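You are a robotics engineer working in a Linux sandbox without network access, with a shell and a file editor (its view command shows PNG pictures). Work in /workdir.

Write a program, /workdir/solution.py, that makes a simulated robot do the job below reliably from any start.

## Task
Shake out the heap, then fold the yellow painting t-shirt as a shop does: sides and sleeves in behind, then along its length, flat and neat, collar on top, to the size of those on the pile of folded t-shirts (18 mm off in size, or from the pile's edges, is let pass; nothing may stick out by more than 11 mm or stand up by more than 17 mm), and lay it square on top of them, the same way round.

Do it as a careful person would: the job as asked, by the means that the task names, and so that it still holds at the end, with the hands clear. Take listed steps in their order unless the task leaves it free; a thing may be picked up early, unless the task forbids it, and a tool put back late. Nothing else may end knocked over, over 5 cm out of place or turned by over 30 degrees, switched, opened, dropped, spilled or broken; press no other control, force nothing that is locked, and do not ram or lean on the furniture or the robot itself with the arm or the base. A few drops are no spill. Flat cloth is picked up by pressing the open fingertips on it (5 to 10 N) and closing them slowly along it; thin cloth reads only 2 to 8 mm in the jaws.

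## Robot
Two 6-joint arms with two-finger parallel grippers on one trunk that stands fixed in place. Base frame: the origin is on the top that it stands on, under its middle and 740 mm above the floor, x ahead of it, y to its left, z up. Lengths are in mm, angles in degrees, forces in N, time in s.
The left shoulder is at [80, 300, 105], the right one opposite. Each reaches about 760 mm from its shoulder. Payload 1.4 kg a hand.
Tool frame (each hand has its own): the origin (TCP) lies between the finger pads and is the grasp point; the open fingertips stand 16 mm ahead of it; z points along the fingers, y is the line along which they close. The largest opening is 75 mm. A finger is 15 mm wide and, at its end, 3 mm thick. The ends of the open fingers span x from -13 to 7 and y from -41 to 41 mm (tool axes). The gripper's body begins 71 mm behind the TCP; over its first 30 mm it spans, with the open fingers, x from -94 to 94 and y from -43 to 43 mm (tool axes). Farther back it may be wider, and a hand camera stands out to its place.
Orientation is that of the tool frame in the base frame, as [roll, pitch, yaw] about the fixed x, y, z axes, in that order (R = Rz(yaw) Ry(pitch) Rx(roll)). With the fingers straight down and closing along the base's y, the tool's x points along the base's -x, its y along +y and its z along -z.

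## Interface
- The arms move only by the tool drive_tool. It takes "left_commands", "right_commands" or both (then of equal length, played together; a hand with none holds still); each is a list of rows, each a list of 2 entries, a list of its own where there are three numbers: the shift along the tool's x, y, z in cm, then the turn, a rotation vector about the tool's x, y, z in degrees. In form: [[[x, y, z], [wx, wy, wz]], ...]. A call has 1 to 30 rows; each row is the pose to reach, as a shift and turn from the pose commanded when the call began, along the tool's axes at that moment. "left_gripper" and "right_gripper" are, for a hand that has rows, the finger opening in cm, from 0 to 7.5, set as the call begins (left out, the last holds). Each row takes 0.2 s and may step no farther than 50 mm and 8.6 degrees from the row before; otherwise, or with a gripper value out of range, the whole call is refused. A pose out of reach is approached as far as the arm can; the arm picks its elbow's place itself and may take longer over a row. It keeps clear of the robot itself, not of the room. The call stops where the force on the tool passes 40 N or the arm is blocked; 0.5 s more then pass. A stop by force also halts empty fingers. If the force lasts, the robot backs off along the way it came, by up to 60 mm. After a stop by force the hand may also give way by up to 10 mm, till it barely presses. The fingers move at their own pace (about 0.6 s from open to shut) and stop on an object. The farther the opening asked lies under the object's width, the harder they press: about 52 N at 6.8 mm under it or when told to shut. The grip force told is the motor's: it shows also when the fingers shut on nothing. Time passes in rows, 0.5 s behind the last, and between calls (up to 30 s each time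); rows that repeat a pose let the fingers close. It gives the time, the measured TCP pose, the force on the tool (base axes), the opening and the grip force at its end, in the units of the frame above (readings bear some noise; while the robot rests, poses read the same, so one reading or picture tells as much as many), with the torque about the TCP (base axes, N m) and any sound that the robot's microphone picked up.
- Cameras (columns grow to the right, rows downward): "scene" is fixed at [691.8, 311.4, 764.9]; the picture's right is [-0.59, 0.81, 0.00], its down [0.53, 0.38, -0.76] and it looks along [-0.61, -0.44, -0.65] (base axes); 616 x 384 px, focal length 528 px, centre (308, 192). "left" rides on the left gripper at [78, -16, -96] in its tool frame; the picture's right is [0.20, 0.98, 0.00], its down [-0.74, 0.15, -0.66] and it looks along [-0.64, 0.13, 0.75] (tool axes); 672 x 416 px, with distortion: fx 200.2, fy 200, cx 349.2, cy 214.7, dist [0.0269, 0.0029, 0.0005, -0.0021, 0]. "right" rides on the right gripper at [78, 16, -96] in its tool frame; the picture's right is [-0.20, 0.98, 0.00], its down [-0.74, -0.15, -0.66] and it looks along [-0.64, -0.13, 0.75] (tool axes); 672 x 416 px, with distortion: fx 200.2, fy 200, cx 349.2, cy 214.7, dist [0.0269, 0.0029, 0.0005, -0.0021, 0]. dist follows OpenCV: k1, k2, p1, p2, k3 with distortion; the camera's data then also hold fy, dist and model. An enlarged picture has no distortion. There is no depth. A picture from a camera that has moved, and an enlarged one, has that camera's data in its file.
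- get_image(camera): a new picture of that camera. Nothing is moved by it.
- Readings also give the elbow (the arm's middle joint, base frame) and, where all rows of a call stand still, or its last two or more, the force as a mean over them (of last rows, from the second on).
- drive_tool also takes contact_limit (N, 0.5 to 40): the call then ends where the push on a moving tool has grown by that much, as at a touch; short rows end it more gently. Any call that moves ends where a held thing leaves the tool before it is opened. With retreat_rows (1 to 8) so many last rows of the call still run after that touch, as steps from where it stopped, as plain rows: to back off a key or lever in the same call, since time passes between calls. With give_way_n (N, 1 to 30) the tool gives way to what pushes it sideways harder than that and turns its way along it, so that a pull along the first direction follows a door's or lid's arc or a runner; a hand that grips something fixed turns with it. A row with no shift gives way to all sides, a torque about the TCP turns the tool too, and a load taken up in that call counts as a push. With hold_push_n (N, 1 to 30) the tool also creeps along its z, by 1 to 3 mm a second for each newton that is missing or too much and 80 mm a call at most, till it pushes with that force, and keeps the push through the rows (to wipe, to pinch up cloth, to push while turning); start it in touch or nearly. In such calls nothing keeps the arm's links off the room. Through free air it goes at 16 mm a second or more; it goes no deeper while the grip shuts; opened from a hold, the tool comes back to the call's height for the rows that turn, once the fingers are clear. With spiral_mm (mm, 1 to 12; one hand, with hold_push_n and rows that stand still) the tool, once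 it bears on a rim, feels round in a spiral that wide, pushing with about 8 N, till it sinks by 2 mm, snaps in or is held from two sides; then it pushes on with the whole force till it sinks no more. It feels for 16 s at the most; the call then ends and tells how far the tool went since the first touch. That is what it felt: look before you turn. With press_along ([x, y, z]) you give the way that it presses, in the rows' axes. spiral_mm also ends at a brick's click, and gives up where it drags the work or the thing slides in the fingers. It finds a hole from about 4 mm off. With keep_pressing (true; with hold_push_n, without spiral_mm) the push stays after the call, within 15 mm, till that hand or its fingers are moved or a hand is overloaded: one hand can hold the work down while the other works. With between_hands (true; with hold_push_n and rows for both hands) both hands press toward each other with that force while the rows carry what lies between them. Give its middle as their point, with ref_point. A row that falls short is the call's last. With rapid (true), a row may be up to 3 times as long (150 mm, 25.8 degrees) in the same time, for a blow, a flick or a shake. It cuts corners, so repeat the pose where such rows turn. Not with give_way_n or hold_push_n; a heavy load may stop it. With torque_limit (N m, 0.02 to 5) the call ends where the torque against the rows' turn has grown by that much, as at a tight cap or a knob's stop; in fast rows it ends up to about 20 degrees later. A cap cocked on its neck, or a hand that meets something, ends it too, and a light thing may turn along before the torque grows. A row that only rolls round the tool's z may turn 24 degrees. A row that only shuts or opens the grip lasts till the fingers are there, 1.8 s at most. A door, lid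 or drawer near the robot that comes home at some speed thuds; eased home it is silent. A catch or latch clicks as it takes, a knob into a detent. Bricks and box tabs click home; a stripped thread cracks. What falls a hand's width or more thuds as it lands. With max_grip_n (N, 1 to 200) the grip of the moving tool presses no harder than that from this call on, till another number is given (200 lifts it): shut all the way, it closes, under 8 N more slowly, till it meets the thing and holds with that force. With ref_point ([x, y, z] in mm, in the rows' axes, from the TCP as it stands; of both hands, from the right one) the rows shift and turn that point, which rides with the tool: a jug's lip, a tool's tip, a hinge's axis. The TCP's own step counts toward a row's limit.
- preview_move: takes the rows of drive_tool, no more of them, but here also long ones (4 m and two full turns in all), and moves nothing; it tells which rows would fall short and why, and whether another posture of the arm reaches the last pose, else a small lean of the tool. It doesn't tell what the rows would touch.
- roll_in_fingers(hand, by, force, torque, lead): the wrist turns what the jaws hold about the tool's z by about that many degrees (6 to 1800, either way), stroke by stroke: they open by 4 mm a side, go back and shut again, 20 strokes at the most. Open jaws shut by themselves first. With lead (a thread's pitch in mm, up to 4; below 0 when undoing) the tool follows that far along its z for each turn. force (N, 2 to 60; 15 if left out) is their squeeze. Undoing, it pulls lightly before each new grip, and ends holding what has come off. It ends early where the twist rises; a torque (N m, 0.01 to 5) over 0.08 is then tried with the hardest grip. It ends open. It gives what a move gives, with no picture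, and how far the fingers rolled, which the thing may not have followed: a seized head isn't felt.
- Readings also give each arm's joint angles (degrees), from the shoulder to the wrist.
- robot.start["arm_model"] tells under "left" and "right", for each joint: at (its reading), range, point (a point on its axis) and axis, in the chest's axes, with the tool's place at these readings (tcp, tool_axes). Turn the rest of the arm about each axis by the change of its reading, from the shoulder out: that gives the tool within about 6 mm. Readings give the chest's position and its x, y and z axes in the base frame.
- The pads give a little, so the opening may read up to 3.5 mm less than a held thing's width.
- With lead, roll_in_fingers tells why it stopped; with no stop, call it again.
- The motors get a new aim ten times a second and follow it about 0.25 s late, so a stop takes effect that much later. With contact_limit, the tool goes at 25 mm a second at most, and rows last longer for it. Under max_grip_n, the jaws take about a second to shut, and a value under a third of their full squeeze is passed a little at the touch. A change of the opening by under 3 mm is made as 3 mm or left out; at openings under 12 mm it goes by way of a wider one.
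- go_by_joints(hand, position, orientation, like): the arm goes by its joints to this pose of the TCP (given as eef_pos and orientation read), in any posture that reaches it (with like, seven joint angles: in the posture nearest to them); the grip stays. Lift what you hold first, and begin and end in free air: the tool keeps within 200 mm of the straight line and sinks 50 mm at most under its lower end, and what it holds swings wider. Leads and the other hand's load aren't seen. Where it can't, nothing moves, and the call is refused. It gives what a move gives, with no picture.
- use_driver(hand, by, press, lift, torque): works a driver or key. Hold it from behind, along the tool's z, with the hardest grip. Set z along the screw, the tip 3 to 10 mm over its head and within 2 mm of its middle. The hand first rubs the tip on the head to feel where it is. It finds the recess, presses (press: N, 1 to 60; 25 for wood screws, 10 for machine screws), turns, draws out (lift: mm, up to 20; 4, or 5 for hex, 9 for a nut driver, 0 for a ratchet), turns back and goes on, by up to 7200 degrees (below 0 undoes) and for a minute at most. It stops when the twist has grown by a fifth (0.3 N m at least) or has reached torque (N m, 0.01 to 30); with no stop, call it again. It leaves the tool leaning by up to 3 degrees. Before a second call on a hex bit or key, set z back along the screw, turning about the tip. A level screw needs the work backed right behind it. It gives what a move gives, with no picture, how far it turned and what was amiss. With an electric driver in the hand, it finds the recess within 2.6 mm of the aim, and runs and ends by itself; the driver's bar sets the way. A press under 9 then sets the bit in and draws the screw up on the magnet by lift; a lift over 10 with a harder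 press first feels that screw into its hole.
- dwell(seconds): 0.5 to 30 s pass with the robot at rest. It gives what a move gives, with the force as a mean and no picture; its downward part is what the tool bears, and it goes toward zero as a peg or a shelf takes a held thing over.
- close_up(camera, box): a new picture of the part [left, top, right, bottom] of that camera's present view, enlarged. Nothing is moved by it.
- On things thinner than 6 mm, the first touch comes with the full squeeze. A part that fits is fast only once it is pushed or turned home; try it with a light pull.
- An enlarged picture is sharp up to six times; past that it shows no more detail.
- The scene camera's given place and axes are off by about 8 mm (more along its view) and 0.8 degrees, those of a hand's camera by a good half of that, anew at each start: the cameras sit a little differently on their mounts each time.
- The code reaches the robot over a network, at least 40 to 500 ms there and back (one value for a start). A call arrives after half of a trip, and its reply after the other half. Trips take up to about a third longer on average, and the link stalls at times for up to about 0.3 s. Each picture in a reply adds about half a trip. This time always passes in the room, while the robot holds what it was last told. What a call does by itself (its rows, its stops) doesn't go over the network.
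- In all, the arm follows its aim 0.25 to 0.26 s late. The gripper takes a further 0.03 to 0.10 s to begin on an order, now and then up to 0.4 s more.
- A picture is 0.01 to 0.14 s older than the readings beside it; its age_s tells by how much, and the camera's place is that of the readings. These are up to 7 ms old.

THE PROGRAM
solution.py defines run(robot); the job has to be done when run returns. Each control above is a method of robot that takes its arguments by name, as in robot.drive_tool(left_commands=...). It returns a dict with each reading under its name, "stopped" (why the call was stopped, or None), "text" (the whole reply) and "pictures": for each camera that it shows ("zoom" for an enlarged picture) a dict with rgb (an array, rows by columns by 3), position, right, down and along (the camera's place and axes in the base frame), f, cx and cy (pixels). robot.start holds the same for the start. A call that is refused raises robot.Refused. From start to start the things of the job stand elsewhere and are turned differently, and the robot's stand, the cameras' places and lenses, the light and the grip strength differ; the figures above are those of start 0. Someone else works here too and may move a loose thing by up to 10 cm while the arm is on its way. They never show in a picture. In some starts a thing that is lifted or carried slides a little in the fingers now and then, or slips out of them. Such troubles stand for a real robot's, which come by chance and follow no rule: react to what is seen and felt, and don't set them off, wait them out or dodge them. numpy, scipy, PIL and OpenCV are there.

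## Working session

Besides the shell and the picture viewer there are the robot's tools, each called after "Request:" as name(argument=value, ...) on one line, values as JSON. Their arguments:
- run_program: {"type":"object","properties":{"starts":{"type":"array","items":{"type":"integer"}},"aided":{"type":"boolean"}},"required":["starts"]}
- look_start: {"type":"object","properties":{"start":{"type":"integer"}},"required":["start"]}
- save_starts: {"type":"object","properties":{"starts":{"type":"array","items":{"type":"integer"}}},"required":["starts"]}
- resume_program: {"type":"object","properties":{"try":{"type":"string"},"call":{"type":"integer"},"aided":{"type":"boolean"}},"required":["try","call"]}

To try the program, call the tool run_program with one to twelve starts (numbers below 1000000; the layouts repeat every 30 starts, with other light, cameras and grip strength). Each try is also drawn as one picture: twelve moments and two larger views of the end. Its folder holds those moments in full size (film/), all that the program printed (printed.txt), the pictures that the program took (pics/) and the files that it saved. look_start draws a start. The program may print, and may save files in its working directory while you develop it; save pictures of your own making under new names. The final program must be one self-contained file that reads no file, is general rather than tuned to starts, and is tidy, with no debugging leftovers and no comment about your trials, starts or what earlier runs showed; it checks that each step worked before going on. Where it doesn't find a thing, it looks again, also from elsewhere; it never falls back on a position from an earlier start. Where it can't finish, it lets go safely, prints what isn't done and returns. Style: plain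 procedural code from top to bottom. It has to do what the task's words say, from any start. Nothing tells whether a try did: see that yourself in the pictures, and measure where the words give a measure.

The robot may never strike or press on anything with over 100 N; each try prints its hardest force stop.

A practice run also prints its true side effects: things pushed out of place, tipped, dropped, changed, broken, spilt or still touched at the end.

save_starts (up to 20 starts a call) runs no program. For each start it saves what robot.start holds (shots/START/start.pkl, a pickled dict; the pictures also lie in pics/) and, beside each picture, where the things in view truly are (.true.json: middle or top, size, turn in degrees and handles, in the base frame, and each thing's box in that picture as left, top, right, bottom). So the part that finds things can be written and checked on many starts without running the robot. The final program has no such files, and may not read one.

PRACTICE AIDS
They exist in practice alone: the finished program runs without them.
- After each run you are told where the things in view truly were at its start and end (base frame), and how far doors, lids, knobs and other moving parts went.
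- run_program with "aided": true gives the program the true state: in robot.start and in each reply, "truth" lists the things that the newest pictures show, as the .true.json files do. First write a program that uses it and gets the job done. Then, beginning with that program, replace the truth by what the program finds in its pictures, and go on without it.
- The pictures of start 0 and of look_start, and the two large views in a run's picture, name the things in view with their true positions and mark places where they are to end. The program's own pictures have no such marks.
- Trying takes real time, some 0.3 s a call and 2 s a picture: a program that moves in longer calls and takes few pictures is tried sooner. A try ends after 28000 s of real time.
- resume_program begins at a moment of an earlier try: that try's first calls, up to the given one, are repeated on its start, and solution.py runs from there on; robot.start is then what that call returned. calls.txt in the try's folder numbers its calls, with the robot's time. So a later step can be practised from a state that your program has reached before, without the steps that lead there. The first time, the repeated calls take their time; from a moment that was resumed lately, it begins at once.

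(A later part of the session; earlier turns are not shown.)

```bash
cd /workdir; cat tools/lib5.py tools/lib6.py tools/dev.py
```

```text
# Half of the flat shirt, across and along from the middle of its hem, and its hem corners, cuffs and shoulders.
HALF = np.array([(0, 0), (172, 0), (172, 285), (222, 272), (268, 362), (176, 462), (58, 486), (0, 470)], np.float32)
MARKS = np.array([(172, 0), (-172, 0), (255, 335), (-255, 335), (176, 455), (-176, 455)], float)
# How near a hold by two of these marks (or by any other place, last) comes to a flat shirt.
WORTH = np.array([[0.0, 1.0, 0.5, 0.3, 0.5, 0.3, 0.15],
                  [1.0, 0.0, 0.3, 0.5, 0.3, 0.5, 0.15],
                  [0.5, 0.3, 0.0, 0.7, 0.0, 0.6, 0.2],
                  [0.3, 0.5, 0.7, 0.0, 0.6, 0.0, 0.2],
                  [0.5, 0.3, 0.0, 0.6, 0.0, 0.5, 0.15],
                  [0.3, 0.5, 0.6, 0.0, 0.5, 0.0, 0.15],
                  [0.15, 0.15, 0.2, 0.2, 0.15, 0.15, 0.05]])


def pattern(step, least, most):
    """Places on the flat shirt that lie between least and most from its edge."""
    shape = np.vstack([HALF, HALF[-2:0:-1] * np.float32([-1, 1])])
    grid = np.stack(np.meshgrid(np.arange(-270.0, 271, step), np.arange(0.0, 490, step)), -1).reshape(-1, 2)
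    return grid[[least <= cv2.pointPolygonTest(shape, tuple(p), True) < most for p in grid]]


def hung(points, a, b, span, depth):
    """Where places of the flat shirt come to lie, along and below the line of two grips, when it hangs by a and b."""
    e, length = unit(b - a), np.linalg.norm(b - a)
    along, below = (points - a) @ e, (points - a) @ [-e[1], e[0]]
    beyond = along - np.clip(along, 0, length)
    return np.c_[(along - beyond) * span / length + 0.4 * beyond, depth * np.sqrt(below ** 2 + 0.7 * beyond ** 2)]


def creases(rgb, mask):
    inner = cv2.erode(mask.astype(np.uint8), disc(4))
    return np.minimum(cv2.morphologyEx(np.log(rgb[..., 0] + np.float32(10)), cv2.MORPH_BLACKHAT, disc(3)), 0.3) * inner, inner.astype(np.float32)


def guess_marks(rgb, mask, corners, held):
    """Fits the hanging pattern to a shirt that was laid down from two grips: the likely places of its marks, with weights."""
    start, span = held["left"], np.linalg.norm(held["right"] - held["left"])
    e = unit(held["right"] - start)
    axes = np.array([e, np.sign((mask_points(mask).mean(0) - start) @ [e[1], -e[0]]) * np.array([e[1], -e[0]])])
    grid = np.float32(to_cell(start + np.stack(np.meshgrid(np.arange(-120, 720, 10), np.arange(-10, 550, 10)), -1) @ axes))
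    seen = cv2.remap(mask.astype(np.uint8), grid, None, cv2.INTER_NEAREST)
    seen[0] = 0
    dark, inner = (cv2.GaussianBlur(im, (0, 0), 5) for im in creases(rgb, mask))
    rough = cv2.remap(dark / (inner + 0.05), grid, None, cv2.INTER_LINEAR)
    rough = (rough - rough[seen > 0].mean()) / rough[seen > 0].std() * seen

    def draw(points):
        im = np.zeros(seen.shape, np.uint8)
        im[tuple(np.clip(np.int32(np.round((points + [120, 10]) / 10)), 0, [83, 55]).T[::-1])] = 1
        return cv2.morphologyEx(im, cv2.MORPH_CLOSE, np.ones((3, 3), np.uint8)) > 0

    def distance(im):
        return np.minimum(cv2.distanceTransform(np.uint8(im == 0), cv2.DIST_L2, 3), 6)
    cloth, spots, outside = pattern(10, 2, 999), pattern(27, 4, 40), distance(seen)
    sleeve = np.abs(cloth[:, 0]) > 176
    costs, places = [], []
    for a in spots[spots[:, 0] >= 0]:
        for b in spots[np.abs(np.linalg.norm(spots - a, axis=1) - span) < 62]:
            for depth in (0.7, 0.8, 0.9):
                points, marks = hung(cloth, a, b, span, depth), start + hung(MARKS, a, b, span, depth) @ axes
                body, upper = draw(points[~sleeve]), draw(points[sleeve | (cloth[:, 1] > 330)])
                costs.append(2.5 * outside[body & ~upper].sum() + (outside - 1.2 * rough)[upper].sum() + 1.35 * distance(body | upper)[seen > 0].sum()
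                             + 1.9 * np.minimum(np.linalg.norm(marks[:2, None] - corners, axis=2).min(1), 70).sum()
                             + 0.4 * abs(np.linalg.norm(b - a) - span) + 870 * depth)
                places.append(marks)
    if not costs:
        return np.zeros((0, 6, 2)), np.zeros(0)
    best = np.argsort(costs)[:150]
    weights = np.exp((min(costs) - np.array(costs)[best]) / 100)
    return np.array(places)[best], weights / weights.sum()


def bend_between(edge, a, b):
    """How far the shorter stretch of the outline between two of its places strays from a straight line."""
    i, j = (np.argmin(np.linalg.norm(edge - p, axis=1)) for p in (a, b))
    stretch = min(np.split(np.roll(edge, -i, 0), [(j - i) % len(edge)]), key=len)
    return np.ptp(np.vstack([stretch, a, b]) @ way(heading(b - a) + 90))


def promising_pairs(rgb, mask, held, repeat):
    """Pairs of the outline's corners, the best to lift by first: (corner, corner, chance that they are the hem's).

    The pair that was held last counts only by the share repeat."""
    edge = even(outline(mask))
    corners = edge[corner_indices(edge, 9, 35)]
    hull = cv2.approxPolyDP(cv2.convexHull(edge.astype(np.float32)), 12, True)[:, 0]
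    corners = np.array(list(corners) + [p for p in hull if not any(np.linalg.norm(p - c) < 40 for c in corners)], float)
    gaps = np.linalg.norm(corners[:, None] - corners, axis=2)
    worth, hem = 0.2 * gaps / 500, 0 * gaps
    if len(held) == 2:
        places, weights = guess_marks(rgb, mask, corners, held)
        away = np.linalg.norm(places[:, None] - corners[:, None], axis=3)
        near = np.exp(-(away / 75) ** 2 - (away - away.min(1, keepdims=True)) / 25)
        share = np.concatenate([near, np.full(near.shape[:2] + (1,), 0.12)], 2)
        share /= share.sum(2, keepdims=True)
        worth = 0.3 * worth + np.einsum("k,kia,ab,kjb->ij", weights, share, WORTH, share, optimize=True)
        hem = np.einsum("k,ki,kj->ij", weights, share[..., 0], share[..., 1])
        hem = hem + hem.T
    again = np.array([any(np.linalg.norm(c - p) < 70 for p in held.values()) for c in corners])
    bulk = np.sum(np.linalg.norm(mask_points(mask) - corners[:, None], axis=2) < 50, 1) * CELL ** 2
    sharp = np.clip(1.5 - bulk / 3500, 0.4, 1)
    worth = (worth - hem) * np.outer(sharp, sharp)
    pairs = []
    for i, j in zip(*np.nonzero(np.triu(gaps > 215))):
        a, b, both_again = corners[i], corners[j], again[i] and again[j]
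        straight = abs(gaps[i, j] - 330) < 50 and like_hem(mask, a, b)
        odds = (hem[i, j] + 0.03) ** 1.26 * np.exp(6.1 + 2.3 * straight + 1.3 * both_again - max(gaps[i, j] - 350, 0) / 9
                                                   - min(bend_between(edge, a, b), 100) / 28 - max(bulk[i], bulk[j]) / 740)
        chance = odds / (1 + odds)
        pairs.append(((worth[i, j] * (1 - chance) + chance) * (repeat if both_again else 1), a, b, chance))
    return [pair[1:] for pair in sorted(pairs, key=lambda pair: -pair[0])]


# ---------------------------------------------------------------- shaking out

def shake_by_one(mask, attempt):
    """Shakes the shirt out by a place that stands far out from its middle and was not held last; tells whether it got hold."""
    edge = outline(mask)
    score = np.linalg.norm(edge - mask_points(mask).mean(0), axis=1)
    for held in S["held"].values():
        score -= 1000 * (np.linalg.norm(edge - held, axis=1) < 80)
    for k in np.argsort(-score)[::5]:
        p, jaw = grip_at(mask, edge[k], 24 + 12 * (attempt % 4))
        for h in (HANDS if p[1] > -40 else HANDS[::-1]):
            R = jaws_along(h, p, jaw)
            if can_pinch(h, p, R) is not None:
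                stand_aside(other(h))
                if not pinch({h: (p, R)}, width=46):
                    let_go([h])
                    return False
                hang_out(h)
                return True
    return False


def corner_toward(mask, p, direction, reach):
    """Of the outline near p, the place that stands out farthest in that direction."""
    edge = even(outline(mask))
    return edge[np.argmax(edge @ unit(direction) - 10 * np.maximum(np.linalg.norm(edge - p, axis=1) - reach, 0))]


def grips_on(mask, a, b, hem_chance, either=True):
    """Grips at two corners, the first for the left hand unless either hand may take it."""
    orders = [(a, b)] if not either else [(a, b), (b, a)] if a[1] > b[1] else [(b, a), (a, b)]
    for left, right in orders:
        grips = (hem_chance > 0.3 and hem_grips(mask, left, right)) or two_grips(mask, left, right)
        if grips:
            return grips
    return None


def shift_for(mask, a, b, either):
    """The shortest slide after which the hands can take two corners together: (hand, where to press, shift)."""
    inner, y = mask_points(cv2.erode(mask.astype(np.uint8), disc(12))), mask_points(mask)[:, 1]
    shifts = sorted((np.array([dx, dy]) for dx in (0, -35, -70) for dy in (0, -45, 45, -90, 90, -135, 135, -180, 180)),
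                    key=lambda shift: np.linalg.norm(shift * [3, 1]))
    for shift in shifts[1:] if len(inner) else []:
        if (shift[1] > 0 and y.max() + shift[1] > S["pile_edge"] - 15) or (shift[1] < 0 and y.min() + shift[1] < -420):
            continue
        if two_grips(mask, a, b, shift) or (either and two_grips(mask, b, a, shift)):
            shift = shift + 20 * unit(shift)
            for p in inner[np.argsort(np.linalg.norm(inner - (a + b) / 2 - 150 * unit(shift), axis=1))[:3000:150]]:
                h = "left" if p[1] + shift[1] / 2 > 0 else "right"
                if all(can_pinch(h, q, jaws_along(h, p + shift, 0)) is not None for q in (p, p + shift)):
                    return h, p, shift
    return None


def take_pair(mask, a, b, hem_chance, either=True):
    """Grips at two corners, if need be after sliding the shirt to where the hands have room; gives its outline as well."""
    for attempt in range(3):
        grips = grips_on(mask, a, b, hem_chance, either)
        plan = not grips and attempt < 2 and shift_for(mask, a, b, either)
        if not plan:
            return mask, grips
        h, p, shift = plan
        log("shift", p.round(), shift.round())  #dev
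        stand_aside(other(h))
        slide(h, p, shift)
        S["held"] = {hand: place + shift for hand, place in S["held"].items()}
        middle = (a + b) / 2
        outward = unit(middle - mask_points(mask).mean(0))
        mask = look()[1]
        a, b = (corner_toward(mask, c + shift, outward + unit(c - middle), 60) for c in (a, b))


def flaw_of(rgb, mask, frame):
    """How far the shirt is from lying flat with both sleeves out; under 1 it is fit to be folded."""
    u, v = in_frame(cells(), frame)
    halves = [np.ptp(u[mask & (np.abs(v - at) < 5)]) / 2 for at in (60, 120, 180, 220)]
    sleeves = [(s * u[mask & (v > 230)]).max() - frame[2] for s in (1, -1)]
    short = min(458, 572 - frame[0][0]) - v[mask].max()
    dark, inner = creases(rgb, mask)
    rough = 100 * np.mean(dark[(inner > 0) & (np.abs(u) < 140) & (v > 40) & (v < 400)] > 0.07)
    flaws = [(174 - min(halves)) / 12, (max(halves[:3]) - 176) / 10, 1.1 * (min(sleeves) < 22), 9 * (max(sleeves) < 15), short / 13, rough / 1.1, abs(heading(frame[1][1])) / 10]
    log("flaws", np.int32(halves), np.int32(sleeves), "x0", round(frame[0][0]), round(v[mask].max()), round(rough, 1), round(heading(frame[1][1])), np.round(flaws, 1))  #dev
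    return max(flaws)


def cuffs(mask, frame):
    edge = even(outline(mask))
    u, v = in_frame(edge, frame)
    return [edge[np.argmax(side * u + 0.35 * v - 1000 * ((v < 250) | (edge[:, 0] > 535)))] for side in (1, -1)]


def flatten(laid):
    """Shakes the shirt out until it lies flat on its front, its hem toward the robot; gives its outline and frame."""
    tries, fumbles, last_flaw = 0, 0, 0
    while time_used() < 1:
        S["name"] = laid  #dev
        for poses in (OVERVIEW, CLOSE, LEFTWARD):
            rgb, mask = look(poses)
            if area(mask) > 5000:
                break
        else:
            return None
        grips, hem_chance, by = None, 0, "corners"
        frame = shirt_frame(mask, S["held"]["left"], S["held"]["right"]) if laid == "in" else None
        if frame and 145 < frame[2] < 182 and in_frame(mask_points(mask), frame)[1].max() > 340:
            tries = 0
            log("paint", paint_area(rgb, mask))  #dev
            rgb = hide_paint(rgb, mask)  #dev
            if paint_area(rgb, mask) > 120:
                # Hung by one side and then by the hem, it comes to lie on its other face.
                corner, by = corner_toward(mask, S["held"]["left"], frame[1][0] - frame[1][1], 60), "side"
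                places = [frame[0] + [frame[2] + 10, at] @ frame[1] for at in (340, 370, 300, 260)]
                for place in places:
                    grips = grips or two_grips(mask, corner, place)
                if not grips:
                    mask, grips = take_pair(mask, corner, places[0], 0, False)
            else:
                flaw = flaw_of(rgb, mask, frame)
                if flaw < 1 + 0.15 * min(S["polished"], 4):
                    return mask, frame
                S["polished"] += 1
                twisted = flaw >= 9 and last_flaw >= 9
                if not twisted and S["polished"] % 5:
                    (mask, grips), by = take_pair(mask, *cuffs(mask, frame), 0), "top"
                last_flaw = 0 if twisted else flaw
        elif laid == "side":
            far, hem_chance = S["held"]["left"], 1
            mask, grips = take_pair(mask, corner_toward(mask, far - [290, 0], [-1, 0.8], 110), corner_toward(mask, far, [1, 1], 60), 1, False)
        elif laid == "top":
            points, hem_chance = mask_points(mask), 0.6
            mask, grips = take_pair(mask, *[corner_toward(mask, points.mean(0), [-1, 0.7 * s], 400) for s in (1, -1)], hem_chance)
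        elif laid != "heap" and area(mask) > 30000:
            for n, (a, b, hem_chance) in enumerate(promising_pairs(rgb, mask, S["held"], 0.6 if tries < 4 else 0.2)[:12]):
                if n == 0 and tries > (9 if hem_chance > 0.3 else 6):
                    break
                if n == 0 and len(S["held"]) == 2:
                    mask, grips = take_pair(mask, a, b, hem_chance)
                else:
                    grips = grips_on(mask, a, b, hem_chance)
                if grips:
                    break
        tries += 1
        if not grips:
            fumbles = 0 if shake_by_one(mask, fumbles) else fumbles + 1
            laid, tries = "heap" if fumbles else "one", 0
            continue
        log("grips", round(hem_chance, 2), {h: (np.int32(g[0]).tolist(), round(g[1])) for h, g in grips.items()})  #dev
        result = spread_out(grips, hem_chance, by)
        if result != "missed":
            laid = by if result == "out" else result
    return None


import time, pickle, os


def log(*a):
    with open("log.txt", "a") as f:
        print(*a, file=f)


def start_no():
    return int(os.getcwd().split("start")[-1].split("_")[0])


def dev_begin(robot):
    S.update(t0=time.time(), name="x")
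    if "arm_model" not in robot.start:
        robot.start["arm_model"] = pickle.load(open("/workdir/shots/%d/start.pkl" % (start_no() % 30), "rb"))["arm_model"]


def show(tag=""):
    r = S["last"]
    s = "%s t=%.1f/%.0f" % (tag, r["clock"], time.time() - S["t0"])
    for h in HANDS:
        p, R = pose(h)
        if np.abs(p - S.get("p" + h, 0)).max() > .8 or abs(r[h + "_opening"] - S.get("o" + h, 0)) > .8:
            s += " | %s %s e%s/%.0f tilt%.0f F%s o%.1f g%.0f" % (h[0], p.round().astype(int), (S["cmd"][h][0] - p).round().astype(int), np.degrees(np.linalg.norm(rotvec(S["cmd"][h][1].T @ R))), np.degrees(np.arccos(-R[2, 2])), np.round(r[h + "_ft_force"]).astype(int), r[h + "_opening"], r[h + "_finger_force"])
        S["p" + h], S["o" + h] = p, r[h + "_opening"]
    s += " c%.0f" % clearance({h: joints(h) for h in HANDS})
    log(s, "STOP " + str(r["stopped"]) if r["stopped"] else "")
    extra = [l for l in r["text"].splitlines() if not l.startswith(("stops so far", "left_", "right_", "left joints", "right joints", "clock", "chest", "truth"))]
    if extra:
        log("     NOTE", " ".join(extra)[:300])


def truth(name="yellow"):
    t = [x for x in S["last"].get("truth") or [] if name in x["name"]]
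    return t[0] if t else None


def tr():
    t = truth()
    if t is not None:
        log("   T", np.int32(t["own_corners"]).tolist(), np.int32(t["neck"]).tolist(), t["lies_open"], t["top_z"])


def keep(name, thing):
    S["n"] = S.get("n", 0) + 1
    pickle.dump(thing, open("%02d_%s.pkl" % (S["n"], name), "wb"))


def zoom_at(pic, box, z=15):
    h = pic["cam"]
    x, y = np.meshgrid(box[:2], box[2:])
    u, v = project(pic, np.c_[x.ravel(), y.ravel(), [z] * 4])
    rect = [int(max(u.min(), 0)), int(max(v.min(), 0)), int(min(u.max(), 672)), int(min(v.max(), 416))]
    return correct(h, prepare(h, S["robot"].close_up(camera=h, box=rect)["pictures"]["zoom"]), False)


def dev_look(pics, z):
    name = S["name"]
    rgb, mask = merge(pics, z)
    keep(name, (pics, S["last"].get("truth"), dict(S["held"])))
    if name in ("sides", "length") and hasattr(S["robot"], "__dict__") and not S.get("dry"):
        box = (50, 580, -190, 110) if name == "sides" else (180, 520, -200, 120)
        pickle.dump(([zoom_at(p, box) for p in pics], box, z, pics), open("%02d_st_%s.pkl" % (S["n"], name), "wb"))
    cv2.imwrite("%02d_%s.png" % (S["n"], name), rgb[20:350, 150:550, ::-1])
    log("VIEW", S["n"], name, "area %.2f" % (area(mask) / 175000), "t", S["last"]["clock"])
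    tr()


def dev_pile(pics, box):
    t = truth("red")
    keep("pile", (pics, S["last"].get("truth"), box))
    log("PILE", box[0].round(), round(heading(box[1][1]), 1), 2 * box[2].round(1), "true", t and (t["centre"], t["yaw"] - 90))


def dev_on_pile(pics, mask, errors):
    keep(S["name"], (pics, S["last"].get("truth"), S["pile"], S["pile_reach"]))
    c = S["pile"][0]
    rgb, free = plan_view(pics[0], 58)
    box = (c + (CORNERS[[0, 1, 3, 2]] * S["pile"][2]) @ S["pile"][1])
    cv2.polylines(rgb, [np.int32(np.round(to_cell(box)))], True, (0, 0, 255), 1)
    if area(mask) > 5000:
        cv2.polylines(rgb, [np.int32(to_cell(outline(mask)))], True, (255, 255, 255), 1)
        b = fit_box(mask)
        log("ONPILE", S["name"], np.int32(errors).tolist(), "size", np.int32(2 * b[2]), "off", np.int32(in_frame(b[0], S["pile"])), round(heading(b[1][1]) - heading(S["pile"][1][1]), 1), "out", standing_out(mask, b).round())
    cv2.imwrite("%02d_%s.png" % (S["n"], S["name"]), cv2.getRectSubPix(rgb[..., ::-1].copy(), (220, 181), tuple(map(float, to_cell(c)))))
    tr()
    t, r = truth(), truth("red")
    if t and r:
        log("   TC", np.int32(in_frame(np.array(t["corners"]), (np.array(r["centre"][:2]), axes_along(r["yaw"] - 90))).T).tolist(), "red", r["centre"], r["yaw"] - 90, "top", t["top_z"])


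def snap(name, box):
    if not S.get("dry"):
        pics = [photo(h) for h in HANDS]
        S["k"] = S.get("k", 0) + 1
        cv2.imwrite("snap%d_%s.jpg" % (S["k"], name), np.hstack([p["rgb"] for p in pics])[..., ::-1])
        pickle.dump((pics, S["last"].get("truth"), box, {h: fingertips(h) for h in HANDS}), open("snap%d_%s.pk" % (S["k"], name), "wb"))


def dev_side():
    whole, pic = side_photo()
    keep("level", (whole, pic, S["last"].get("truth"), S["pile"]))
    cv2.imwrite("side%02d.jpg" % S["n"], pic["rgb"][..., ::-1])


def hide_paint(rgb, mask):
    if start_no() % 3 == 0 or paint_area(rgb, mask) <= 120:
        return rgb
    inner = cv2.erode(mask.astype(np.uint8), disc(8)) > 0
    r, g, b = np.moveaxis(rgb + 3.0, -1, 0)
    odd = inner & (np.abs(g / r - np.median((g / r)[mask])) > 0.07)
    log("paint hidden")
    return cv2.inpaint(rgb, cv2.dilate(np.uint8(odd), disc(4)), 5, cv2.INPAINT_TELEA)
```

```bash
cd /workdir; cat /tmp/ln2.py; echo ------; cat /tmp/lv2.py; echo -----; cat /tmp/lv.py; echo ----; cat /tmp/sub.py; ls runs | tail -30
```

```text
import sys,glob,cv2,numpy as np,pickle
sys.path.insert(0,'/workdir/tools');import fake
M=fake.load()
def loose(rgb,mask,box,th):
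    dark=cv2.morphologyEx(np.log(rgb[...,:2]+np.float32(10)),cv2.MORPH_BLACKHAT,np.ones((1,7),np.uint8)).min(-1)
    u,v=M.in_frame(M.cells(),box)
    inner=cv2.erode(np.uint8(mask),np.ones((1,23),np.uint8))>0
    line=(dark>th)&inner&(np.abs(v)<95)
    return max(2*(line&(s*u>35)).any(1).sum() for s in (1,-1))
for f in sorted(glob.glob('/workdir/runs/0[23]*_start*/*_st_length.pkl')):
    try: zs,bx,z,pics=pickle.load(open(f,'rb'))
    except Exception: continue
    rgb,mask=M.merge(pics,15);box=M.fit_box(mask)
    if np.abs(2*box[2]-[205,240]).max()>32: continue
    print(f[14:17],f[23:29],[int(loose(rgb,mask,box,t)) for t in (.08,.11,.14,.18)],M.standing_out(mask,box).round(),np.int32(2*box[2]))
------
import sys,glob,cv2,numpy as np,pickle
sys.path.insert(0,'/workdir/tools');import fake
M=fake.load();ims=[]
for f in sorted(glob.glob('/workdir/runs/%s_*/*_level.pkl'%sys.argv[1])):
    whole,pic,truth,pile=pickle.load(open(f,'rb'))
    c,ax,hf=pile
    t=[x for x in truth if 'yellow' in x['name']][0]
    a,z=np.meshgrid(np.arange(-170,170,.5),np.arange(125,-30,-.5))
    P=np.concatenate([c-hf[0]*ax[0]+a[...,None]*ax[1],z[...,None]],-1)
    im=cv2.remap(pic['rgb'],*M.project(pic,P),cv2.INTER_LINEAR)
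    r,g,b=np.moveaxis(cv2.blur(im,(3,3))+3.,-1,0)
    o=np.dstack([np.clip((b/g-.3)*600,0,255),np.clip((g/r-.4)*400,0,255),r]).astype(np.uint8)
    y=M.is_yellow(cv2.blur(im,(3,3))+0.);rd=(g<.62*r)&(b>.6*g)&(r>35);bl=(b>1.35*r)&(b>25)
    m=im[...,::-1].copy();m[y]=(0,255,255);m[rd]=(0,0,255);m[bl]=(255,0,0)
    ims.append(np.hstack([im[...,::-1],m,cv2.applyColorMap(o[...,0],cv2.COLORMAP_JET)]))
cv2.imwrite('/workdir/view/a.png',cv2.resize(np.vstack(ims),None,fx=.55,fy=.55,interpolation=cv2.INTER_AREA))
-----
import sys,glob,cv2,numpy as np,pickle
sys.path.insert(0,'/workdir/tools');import fake
M=fake.load();ims=[]
for f in sorted(glob.glob('/workdir/runs/%s_*/*_level.pkl'%sys.argv[1])):
    whole,pic,truth,pile=pickle.load(open(f,'rb'))
    c,ax,hf=pile
    t=[x for x in truth if 'yellow' in x['name']]
    d=M.unit(c-pic['position'][:2]);side=np.array([d[1],-d[0]])
    a,z=np.meshgrid(np.arange(-200,200,.5),np.arange(120,-30,-.5))
    P=np.concatenate([c+a[...,None]*side,z[...,None]],-1)
    u,v=M.project(pic,P);im=cv2.remap(pic['rgb'],u,v,cv2.INTER_LINEAR)[...,::-1].copy()
    for h,col in ((t[0]['top_z'],(0,0,255)),(pic['position'][2],(255,0,0)),(41,(0,255,0))):
        for x in range(0,800,40): cv2.line(im,(x,int((120-h)*2)),(x+8,int((120-h)*2)),col,1)
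    m=M.is_yellow(im[...,::-1].astype(float));m=M.fill(cv2.morphologyEx(np.uint8(m),cv2.MORPH_OPEN,M.disc(2)))
    top=120-np.argwhere(m)[:,0].min()/2
    print(f[14:26],t[0]['top_z'],'seen',top,'cam',pic['position'][2].round(1))
    cv2.putText(im,f[18:26]+' %s'%(t and t[0]['top_z']),(5,20),0,.7,(0,0,255),2);ims.append(im)
ims+=[0*ims[0]]*(len(ims)%2)
cv2.imwrite('/workdir/view/a.png',np.vstack([np.hstack(ims[i:i+2]) for i in range(0,len(ims),2)]))
----
def sub(p,pairs):
    s=open(p).read()
    for a,b in pairs:
        assert s.count(a)==1,(p,a,s.count(a))
        s=s.replace(a,b)
    open(p,'w').write(s)
031_start76
031_start82
031_start83
031_start85
031_start86
031_start87
032_start106
032_start112
032_start116
032_start117
032_start60
032_start61
032_start62
032_start63
032_start64
032_start66
032_start67
032_start98
033_start121
033_start122
033_start124
033_start125
033_start127
033_start129
033_start131
033_start134
033_start138
033_start140
033_start141
033_start144
```

```bash
cd /workdir; for d in runs/033_*/; do echo == $d; grep -E "^(length|PACKET|STRIP|ONPILE|FIT|RESULT|END|floor|   ends)" $d/log.txt | cut -c1-200; done
```

```text
== runs/033_start121/
STRIP [405   9] 3 [197 274] [ 10. 205.]
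length 474 held 434 skew -8 end 286 lower 5 -0.2
PACKET [366   7] 2 [210 233] [10.  2.] 0.0
   ends [204. 221.]
floor {'left': np.float64(3.2), 'right': np.float64(6.6)}
floor {'left': np.float64(0.1), 'right': np.float64(6.5)}
ONPILE laid [[2, -9], [6, -12], [3, -12], [-19, -1]] size [207 225] off [ 5 -2] -5.6 out [4. 1.]
ONPILE drawn [[-2, -11], [5, -14], [-2, -4], [-9, 2]] size [207 230] off [ 0 -6] -2.5 out [11.  1.]
ONPILE drawn [[-3, -10], [6, -15], [-3, -8], [0, -3]] size [208 225] off [-1 -3] -1.3 out [15.  2.]
ONPILE patted [[-2, -9], [5, -10], [-1, -6], [-1, -1]] size [212 233] off [ 0 -5] -1.3 out [11.  3.]
FIT edges [-2.  4. -9. -3.] size [ -2. -11.] out [11.  3.]
RESULT 0.9029035637472885 412.4
END None 412.4 21:38:07
== runs/033_start122/
STRIP [385   4] -2 [193 239] [ 15. 220.]
length 447 held 404 skew 3 end 295 lower 4 5.2
PACKET [387   0] -1 [205 238] [7. 4.] 0.0
   ends [209. 202.]
floor {'left': np.float64(7.4), 'right': np.float64(3.7)}
floor {'left': np.float64(7.6), 'right': np.float64(3.3)}
ONPILE laid [[25, -23], [4, -12], [0, 6], [-4, 0]] size [227 227] off [  3 -12] 5.8 out [7. 6.]
ONPILE drawn [[18, -14], [7, 0], [-3, -11], [-6, -10]] size [225 223] off [ 2 -1] 3.4 out [7. 9.]
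ONPILE patted [[17, -10], [8, 0], [3, -3], [-5, -8]] size [229 231] off [3 0] 0.0 out [7. 8.]
FIT edges [14.  5. -3. -5.] size [ 14. -12.] out [7. 8.]
RESULT 0.9467136575651006 309.8
END None 309.8 21:32:52
== runs/033_start124/
STRIP [379 -38] 0 [190 232] [  9. 209.]
length 433 held 400 skew 2 end 273 lower 2 2.8
PACKET [354 -40] 3 [194 241] [3. 4.] 624.0
   ends [194. 193.]
floor {'left': np.float64(1.9), 'right': np.float64(2.0)}
floor {'left': np.float64(-3.2), 'right': np.float64(-4.8)}
floor {'left': np.float64(-3.9), 'right': np.float64(-5.6)}
ONPILE laid [[2, 1], [-1, 7], [-24, 0], [9, -17]] size [207 241] off [-6 10] 8.6 out [6. 6.]
ONPILE drawn [[5, 1], [-7, 6], [-8, 4], [-5, -12]] size [205 242] off [3 6] 3.2 out [5. 7.]
ONPILE drawn [[5, 0], [-7, 3], [-7, 6], [-6, -7]] size [204 245] off [4 3] 2.0 out [5. 6.]
ONPILE patted [[5, 3], [-2, 5], [-4, 4], [-5, -9]] size [209 245] off [3 5] 0.6 out [3. 8.]
FIT edges [ 3. -3.  5.  1.] size [-5.  0.] out [3. 8.]
RESULT 0.6723411998475678 474.0
END None 474.0 21:44:32
== runs/033_start125/
STRIP [396 -14] 0 [207 267] [ 10. 209.]
length 467 held 437 skew -1 end 268 lower 2 -0.4
PACKET [362 -15] 1 [214 228] [10.  6.] 0.0
   ends [228. 209.]
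floor {'left': np.float64(9.1), 'right': np.float64(2.0)}
floor {'left': np.float64(9.3), 'right': np.float64(-0.3)}
ONPILE laid [[27, -23], [-2, -20], [3, -11], [-25, -8]] size [211 210] off [13 -4] -0.4 out [10.  8.]
ONPILE drawn [[7, -20], [6, -22], [-4, -7], [-7, -4]] size [210 217] off [ 0 -7] -0.2 out [6. 8.]
ONPILE drawn [[7, -13], [5, -16], [-18, -8], [-13, -5]] size [205 224] off [ 0 -5] 0.5 out [11.  3.]
ONPILE patted [[8, -13], [5, -16], [-15, -5], [-12, 1]] size [206 230] off [ 1 -6] 0.3 out [9. 4.]
FIT edges [  3.   1. -14.  -0.] size [ -7. -14.] out [9. 4.]
RESULT 0.9525382132844982 388.5
END None 388.5 21:39:37
== runs/033_start127/
STRIP [405 -27] -4 [205 261] [ 12. 208.]
length 461 held 422 skew -5 end 287 lower 6 3.1
PACKET [364 -26] -5 [223 229] [5. 4.] 0.0
   ends [230. 215.]
floor {'left': np.float64(8.5), 'right': np.float64(4.3)}
floor {'left': np.float64(8.5), 'right': np.float64(4.1)}
PACKET [363 -22] -6 [218 233] [7. 6.] 0.0
   ends [231. 209.]
floor {'left': np.float64(8.5), 'right': np.float64(5.4)}
floor {'left': np.float64(8.8), 'right': np.float64(5.4)}
ONPILE laid [[25, -9], [3, -2], [-2, -11], [-9, -16]] size [215 219] off [9 3] 3.2 out [12.  6.]
ONPILE drawn [[15, -8], [12, -4], [-6, -16], [-7, -16]] size [216 217] off [2 4] -0.1 out [10.  5.]
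ONPILE patted [[15, -8], [13, -2], [0, -14], [-5, -12]] size [220 223] off [3 3] -1.6 out [7. 6.]
FIT edges [ 11.   9.  -4. -13.] size [  6. -20.] out [7. 6.]
RESULT 1.3161631942419263 355.2
ONPILE patted [[15, -7], [12, -3], [0, -14], [-6, -13]] size [220 225] off [3 3] -1.4 out [7. 7.]
STRIP [402   6] 6 [219 255] [  6. 216.]
length 454 held 426 skew 4 end 266 lower 3 2.6
PACKET [351  -1] 9 [210 244] [13.  7.] 844.0
   ends [223. 205.]
floor {'left': np.float64(12.3), 'right': np.float64(3.8)}
floor {'left': np.float64(10.9), 'right': np.float64(2.6)}
PACKET [351   0] 10 [207 245] [6. 4.] 860.0
   ends [211. 204.]
floor {'left': np.float64(12.3), 'right': np.float64(8.1)}
floor {'left': np.float64(10.7), 'right': np.float64(3.4)}
floor {'left': np.float64(9.6), 'right': np.float64(2.7)}
PACKET [352   2] 9 [207 245] [5. 4.] 796.0
   ends [211. 212.]
floor {'left': np.float64(12.7), 'right': np.float64(3.6)}
floor {'left': np.float64(11.3), 'right': np.float64(2.6)}
END the t-shirt is not yet folded and on the pile 674.1 21:49:43
== runs/033_start129/
STRIP [399   0] 3 [214 247] [  4. 225.]
length 447 held 417 skew -8 end 266 lower 3 2.2
PACKET [346   2] 2 [218 247] [4. 6.] 796.0
   ends [221. 213.]
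floor {'left': np.float64(4.0), 'right': np.float64(2.0)}
floor {'left': np.float64(1.6), 'right': np.float64(-2.5)}
floor {'left': np.float64(1.5), 'right': np.float64(-3.0)}
ONPILE laid [[13, -1], [6, 3], [0, 3], [-9, 0]] size [215 250] off [0 0] 5.1 out [13.  5.]
ONPILE patted [[16, 0], [8, 4], [6, 7], [-6, 4]] size [225 252] off [ 4 -1] -0.9 out [6. 5.]
FIT edges [14.  5.  3.  7.] size [12.  6.] out [6. 5.]
RESULT 0.9404487003628629 477.0
END None 477.0 21:40:55
== runs/033_start131/
STRIP [394 -41] 2 [185 238] [ 10. 216.]
length 441 held 397 skew 1 end 295 lower -3 -3.5
PACKET [384 -47] -3 [190 227] [10.  3.] 0.0
   ends [193. 198.]
floor {'left': np.float64(3.8), 'right': np.float64(7.7)}
floor {'left': np.float64(-2.4), 'right': np.float64(7.6)}
floor {'left': np.float64(-6.4), 'right': np.float64(7.7)}
floor {'left': np.float64(-7.1), 'right': np.float64(7.6)}
ONPILE laid [[2, -5], [-8, 7], [-13, -15], [-5, -23]] size [196 220] off [ 0 11] 4.3 out [4. 5.]
ONPILE drawn [[2, -14], [-7, 0], [-13, -13], [-5, -8]] size [197 225] off [-1  0] 4.1 out [2. 5.]
ONPILE patted [[3, -11], [-6, 0], [-11, -10], [-5, -8]] size [198 226] off [0 0] 4.4 out [2. 5.]
FIT edges [ 0. -6. -2. -9.] size [-15. -17.] out [2. 5.]
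RESULT 1.1367051549824756 443.3
END None 443.3 21:41:47
== runs/033_start134/
STRIP [399 -33] 2 [203 245] [  3. 213.]
length 447 held 417 skew 3 end 268 lower -3 -2.5
PACKET [355 -31] 1 [202 223] [7. 3.] 408.0
   ends [212. 194.]
floor {'left': np.float64(3.1), 'right': np.float64(0.4)}
floor {'left': np.float64(1.9), 'right': np.float64(-6.4)}
floor {'left': np.float64(1.9), 'right': np.float64(-7.4)}
PACKET [354 -36] 2 [196 225] [10.  3.] 432.0
   ends [210. 184.]
floor {'left': np.float64(2.7), 'right': np.float64(1.7)}
floor {'left': np.float64(1.9), 'right': np.float64(-4.8)}
floor {'left': np.float64(1.9), 'right': np.float64(-7.4)}
ONPILE laid [[8, -12], [15, -12], [-8, -2], [2, -26]] size [220 220] off [-2  0] 1.7 out [8. 8.]
ONPILE patted [[5, -11], [13, -12], [-7, 0], [1, -25]] size [218 227] off [-2 -1] 1.4 out [7. 5.]
FIT edges [  3.  11. -12.  -6.] size [  4. -17.] out [7. 5.]
RESULT 1.13939124925149 758.3
END None 758.3 21:57:00
== runs/033_start138/
STRIP [399 -14] 5 [204 275] [  8. 206.]
length 474 held 432 skew 8 end 289 lower -8 -5.1
PACKET [378  -5] 4 [224 242] [8. 5.] 760.0
   ends [215. 231.]
floor {'left': np.float64(2.6), 'right': np.float64(5.1)}
floor {'left': np.float64(-2.2), 'right': np.float64(4.6)}
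floor {'left': np.float64(-2.8), 'right': np.float64(4.5)}
ONPILE laid [[10, -6], [0, 11], [0, -8], [21, -14]] size [227 241] off [0 1] 8.0 out [9. 8.]
ONPILE drawn [[7, -12], [3, 7], [0, 5], [15, -4]] size [227 246] off [ 0 -6] 6.1 out [7. 3.]
ONPILE drawn [[15, -11], [4, 7], [5, 8], [11, 3]] size [229 249] off [ 2 -4] 3.9 out [7. 4.]
ONPILE drawn [[23, -2], [4, 12], [10, 1], [9, 0]] size [232 249] off [5 2] 2.4 out [6. 5.]
ONPILE patted [[22, 2], [6, 13], [10, 4], [10, 0]] size [234 252] off [4 3] 1.5 out [7. 5.]
FIT edges [19. 10. 10.  3.] size [20.  7.] out [7. 5.]
RESULT 1.343466678134007 484.2
ONPILE patted [[21, 3], [6, 14], [9, 4], [9, 0]] size [233 253] off [4 3] 1.5 out [7. 5.]
END the t-shirt is not yet folded and on the pile 601.2 21:50:15
== runs/033_start140/
STRIP [396 -62] -1 [190 260] [  5. 211.]
length 462 held 425 skew -3 end 281 lower 5 4.1
PACKET [370 -73] -3 [190 231] [ 5. 11.] 0.0
   ends [191. 191.]
floor {'left': np.float64(1.9), 'right': np.float64(2.7)}
floor {'left': np.float64(-1.5), 'right': np.float64(-0.4)}
ONPILE laid [[8, -18], [-4, -5], [-14, 0], [3, -8]] size [204 230] off [-3 -4] 6.1 out [4. 2.]
ONPILE drawn [[0, -15], [-9, 0], [-14, -8], [-1, -10]] size [196 233] off [-2  0] 5.4 out [7. 2.]
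ONPILE patted [[2, -10], [0, 4], [-9, -5], [2, -11]] size [205 234] off [-3  1] 3.8 out [6. 1.]
FIT edges [-1.  1.  0. -7.] size [ -9. -10.] out [6. 1.]
RESULT 0.6945396072215942 293.8
END None 293.8 21:29:47
== runs/033_start141/
END the t-shirt is not yet folded and on the pile 590.9 21:49:53
== runs/033_start144/
STRIP [399   0] 0 [205 260] [  6. 205.]
length 459 held 420 skew 3 end 287 lower 4 0.7
PACKET [363   2] 1 [212 234] [11.  5.] 980.0
   ends [219. 210.]
floor {'left': np.float64(8.2), 'right': np.float64(3.2)}
floor {'left': np.float64(8.1), 'right': np.float64(2.9)}
ONPILE laid [[17, -12], [1, -17], [-4, -10], [-8, -9]] size [216 224] off [ 4 -1] 2.5 out [11.  1.]
ONPILE drawn [[6, -8], [11, -18], [-6, -11], [-4, -10]] size [216 220] off [-2  0] -0.1 out [8. 4.]
ONPILE patted [[4, -5], [12, -14], [-4, -7], [-5, -6]] size [219 225] off [-1  0] -1.4 out [6. 2.]
FIT edges [ 3.  8. -8. -7.] size [  4. -19.] out [6. 2.]
RESULT 1.2418101465046543 386.1
END None 386.1 21:38:43
```

```bash
cd /workdir; grep -h -B2 -A4 "STOP" runs/033_start127/log.txt | cut -c1-260 | head -70; grep -h "STOP" runs/033_*/log.txt | sed 's/ t=.*STOP/ STOP/' | cut -c1-150 | sort | uniq -c | sort -rn | head -20
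```

```text
feel t=239.2/1099 c199 
floor {'left': np.float64(8.5), 'right': np.float64(4.1)}
scoop t=240.7/1103 | l [335  93  38] e[ -4 -35   1]/1 tilt58 F[1 0 0] o42.0 g0 | r [ 313 -137   35] e[ 2 35  0]/1 tilt58 F[-2  1  0] o41.2 g0 c187 STOP stopped in row 4 (left hand): the force on the tool passed its limit at 40 N (the readings are from after th
     NOTE stopped in row 4 (left hand): the force on the tool passed its limit at 40 N (the readings are from after the stop); the commanded pose is now the measured one
back t=242.5/1109 | l [337  98 105] e[-3  1  2]/0 tilt57 F[ 1  1 -2] o42.0 g0 | r [ 314 -146  101] e[-3  1  1]/0 tilt58 F[ 1  0 -1] o41.2 g0 c202 
look t=244.9/1111 | l [335 149 310] e[2 0 0]/0 tilt37 F[-2  0 -3] o75.0 g0 | r [ 338 -222  313] e[ 0 -1 -2]/0 tilt42 F[-2  2 -2] o75.0 g0 c263 
REG [ 6. -2.] [[6.0, 6.0, 5.0], [-2.0, 2.0, -3.0]]
--
   ends [223. 205.]
over t=635.8/2722 | l [293 108  98] e[-2  1 -1]/0 tilt57 F[1 0 0] o42.0 g0 | r [ 330 -121   93] e[-3 -1  4]/1 tilt57 F[-2  1  0] o42.0 g0 c188 
feel t=637.8/2726 | l [294 105  40] e[  0   2 -10]/2 tilt53 F[2 1 1] o41.8 g0 | r [ 327 -123   32] e[ 1  1 -2]/1 tilt58 F[-1  0 -1] o42.0 g0 c187 STOP stopped in row 5 (left hand): the force on the tool passed its limit at 40 N (the readings are from after the
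     NOTE stopped in row 5 (left hand): the force on the tool passed its limit at 40 N (the readings are from after the stop); the commanded pose is now the measured one
floor {'left': np.float64(12.3), 'right': np.float64(3.8)}
feel t=639.3/2732 | l [294 105  38] e[-1  2 -5]/1 tilt53 F[-5  8 14] o41.6 g0 | r [ 327 -123   30] e[ 0  0 -6]/1 tilt58 F[-1 -3  7] o41.8 g0 c186 
floor {'left': np.float64(10.9), 'right': np.float64(2.6)}
scoop t=640.9/2738 | l [293  96  40] e[  5 -29   1]/4 tilt54 F[2 0 1] o42.0 g0 | r [ 325 -109   34] e[-4 28  0]/1 tilt58 F[-2  1  1] o42.0 g0 c164 STOP stopped in row 5 (left hand): the force on the tool passed its limit at 40 N (the readings are from after th
     NOTE stopped in row 5 (left hand): the force on the tool passed its limit at 40 N (the readings are from after the stop); the commanded pose is now the measured one
back t=642.1/2743 | l [294  93  40] e[-2 16 68]/3 tilt54 F[ 3 -1 -1] o42.0 g0 | r [ 324 -102   34] e[  3 -20  67]/0 tilt58 F[-4 -1  2] o42.0 g0 c154 STOP stopped in row 2 (left hand): the force on the tool passed its limit at 40 N (the readings are from after 
     NOTE stopped in row 2 (left hand): the force on the tool passed its limit at 40 N (the readings are from after the stop); the commanded pose is now the measured one
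look t=644.5/2749 | l [338 149 310] e[-1  0  1]/0 tilt37 F[-2  0 -2] o75.0 g0 | r [ 340 -228  310] e[-2  5  1]/0 tilt42 F[ 0  0 -2] o75.0 g0 c268 
REG [ 5.  -0.4] [[6.0, 5.0, 4.0], [3.0, 2.0, -5.0]]
VIEW 28 length area 0.28 t 644.5
--
   ends [211. 204.]
over t=649.4/2755 | l [288 109  98] e[ 1 -2 -1]/1 tilt57 F[ 2  1 -1] o42.0 g0 | r [ 332 -120   97] e[-1  1  0]/0 tilt58 F[-3  1 -1] o42.0 g0 c190 
feel t=651.3/2759 | l [292 105  40] e[  0  -1 -10]/3 tilt52 F[2 1 1] o42.0 g0 | r [ 330 -120   36] e[ 0  0 -6]/0 tilt58 F[ 0 -1 -1] o42.0 g0 c185 STOP stopped in row 5 (left hand): the force on the tool passed its limit at 40 N (the readings are from after the
     NOTE stopped in row 5 (left hand): the force on the tool passed its limit at 40 N (the readings are from after the stop); the commanded pose is now the measured one
floor {'left': np.float64(12.3), 'right': np.float64(8.1)}
feel t=652.7/2764 | l [294 103  39] e[-2  1 -6]/2 tilt51 F[-4  5 10] o41.8 g0 | r [ 332 -120   31] e[-1  1 -2]/0 tilt58 F[-4  0  1] o42.0 g0 c183 
floor {'left': np.float64(10.7), 'right': np.float64(3.4)}
feel t=654.2/2770 | l [294 102  38] e[-2  3 -6]/2 tilt51 F[-8 14 16] o41.6 g0 | r [ 331 -119   30] e[ 0  0 -6]/1 tilt58 F[ 3 -2  6] o41.8 g0 c180 
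floor {'left': np.float64(9.6), 'right': np.float64(2.7)}
scoop t=655.8/2776 | l [293  96  40] e[  5 -31   0]/3 tilt52 F[ 2  1 -1] o42.0 g0 | r [ 329 -109   36] e[-6 31 -2]/1 tilt58 F[-1 -1  1] o42.0 g0 c164 STOP stopped in row 4 (left hand): the force on the tool passed its limit at 40 N (the readings are from after
     NOTE stopped in row 4 (left hand): the force on the tool passed its limit at 40 N (the readings are from after the stop); the commanded pose is now the measured one
back t=657.0/2781 | l [295  88  40] e[-5 19 67]/5 tilt53 F[1 0 0] o42.0 g0 | r [ 328 -100   35] e[  3 -19  65]/0 tilt58 F[-3  0  0] o42.0 g0 c147 STOP stopped in row 2 (left hand): the force on the tool passed its limit at 40 N (the readings are from after the
     NOTE stopped in row 2 (left hand): the force on the tool passed its limit at 40 N (the readings are from after the stop); the commanded pose is now the measured one
look t=659.7/2788 | l [336 147 311] e[ 1  2 -1]/0 tilt37 F[-2  0 -3] o75.0 g0 | r [ 335 -219  312] e[ 3 -3  0]/0 tilt42 F[ 0  0 -1] o75.0 g0 c259 
REG [ 5.  -0.4] [[6.0, 5.0, 4.0], [3.0, 2.0, -5.0]]
VIEW 29 length area 0.28 t 659.7
--
   ends [211. 212.]
over t=664.3/2794 | l [293 113  98] e[ 0 -3 -1]/0 tilt57 F[2 0 0] o42.0 g0 | r [ 330 -117   94] e[-1  0  3]/0 tilt58 F[0 1 1] o41.4 g0 c190 
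feel t=666.3/2798 | l [297 104  40] e[ -2   4 -10]/2 tilt54 F[1 0 1] o42.0 g0 | r [ 329 -117   32] e[-1 -1 -1]/0 tilt58 F[0 1 0] o41.4 g0 c180 STOP stopped in row 5 (left hand): the force on the tool passed its limit at 40 N (the readings are from after the st
     NOTE stopped in row 5 (left hand): the force on the tool passed its limit at 40 N (the readings are from after the stop); the commanded pose is now the measured one
floor {'left': np.float64(12.7), 'right': np.float64(3.6)}
feel t=667.8/2803 | l [297 105  39] e[-2  3 -5]/1 tilt53 F[0 5 8] o41.6 g0 | r [ 329 -117   30] e[ 0 -1 -6]/1 tilt58 F[ 2 -3  7] o41.2 g0 c181 
floor {'left': np.float64(11.3), 'right': np.float64(2.6)}
scoop t=669.9/2811 | l [298  86  40] e[  1 -17   2]/3 tilt54 F[1 2 1] o42.0 g0 | r [324 -95  34] e[-2 19  0]/0 tilt58 F[0 0 1] o41.4 g0 c139 STOP stopped in row 6 (left hand): the force on the tool passed its limit at 40 N (the readings are from after the stop
     NOTE stopped in row 6 (left hand): the force on the tool passed its limit at 40 N (the readings are from after the stop); the commanded pose is now the measured one
back t=671.7/2818 | l [293 110 109] e[0 0 0]/0 tilt57 F[ 2 -1  2] o42.0 g0 | r [ 330 -119   99] e[-1  1  1]/0 tilt58 F[ 0  1 -2] o41.4 g0 c189 
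open t=672.9/2819 | l [293 110 109] e[0 0 0]/0 tilt57 F[ 0  0 -1] o36.0 g0 | r [ 330 -119  100] e[ 0  0 -1]/0 tilt58 F[2 0 1] o36.4 g0 c189 
off t=674.1/2820 | l [293 111 178] e[-1  0  1]/0 tilt57 F[-1  0 -2] o36.0 g0 | r [ 326 -120  170] e[3 0 0]/0 tilt59 F[-2  0 -2] o36.4 g0 c189 
      3 feel STOP stopped in row 5 (left hand): the force on the tool passed its limit at 40 N (the readings are from after the stop); the commanded pose is n
      2 scoop STOP stopped in row 4 (left hand): the force on the tool passed its limit at 40 N (the readings are from after the stop); the commanded pose is 
      2 back STOP stopped in row 2 (left hand): the force on the tool passed its limit at 40 N (the readings are from after the stop); the commanded pose is n
      1 scoop STOP stopped in row 7 (right hand): the force on the tool passed its limit at 40 N (the readings are from after the stop); the commanded pose is
      1 scoop STOP stopped in row 6 (left hand): the force on the tool passed its limit at 40 N (the readings are from after the stop); the commanded pose is 
      1 scoop STOP stopped in row 5 (left hand): the force on the tool passed its limit at 40 N (the readings are from after the stop); the commanded pose is 
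```

```bash
cd /workdir; python3 /tmp/lv.py 033
```

```text
033_start121 79.0 seen 76.0 cam 82.1
033_start122 79.0 seen 39.0 cam 81.6
033_start124 78.0 seen 83.5 cam 80.4
033_start125 78.0 seen 80.5 cam 80.1
033_start127 75.0 seen 96.5 cam 80.3
033_start129 76.0 seen 80.0 cam 78.7
033_start131 81.0 seen 81.0 cam 78.2
033_start134 78.0 seen 89.0 cam 82.6
033_start138 81.0 seen 68.0 cam 81.6
033_start140 74.0 seen 56.0 cam 79.9
033_start144 78.0 seen 59.0 cam 80.6
```

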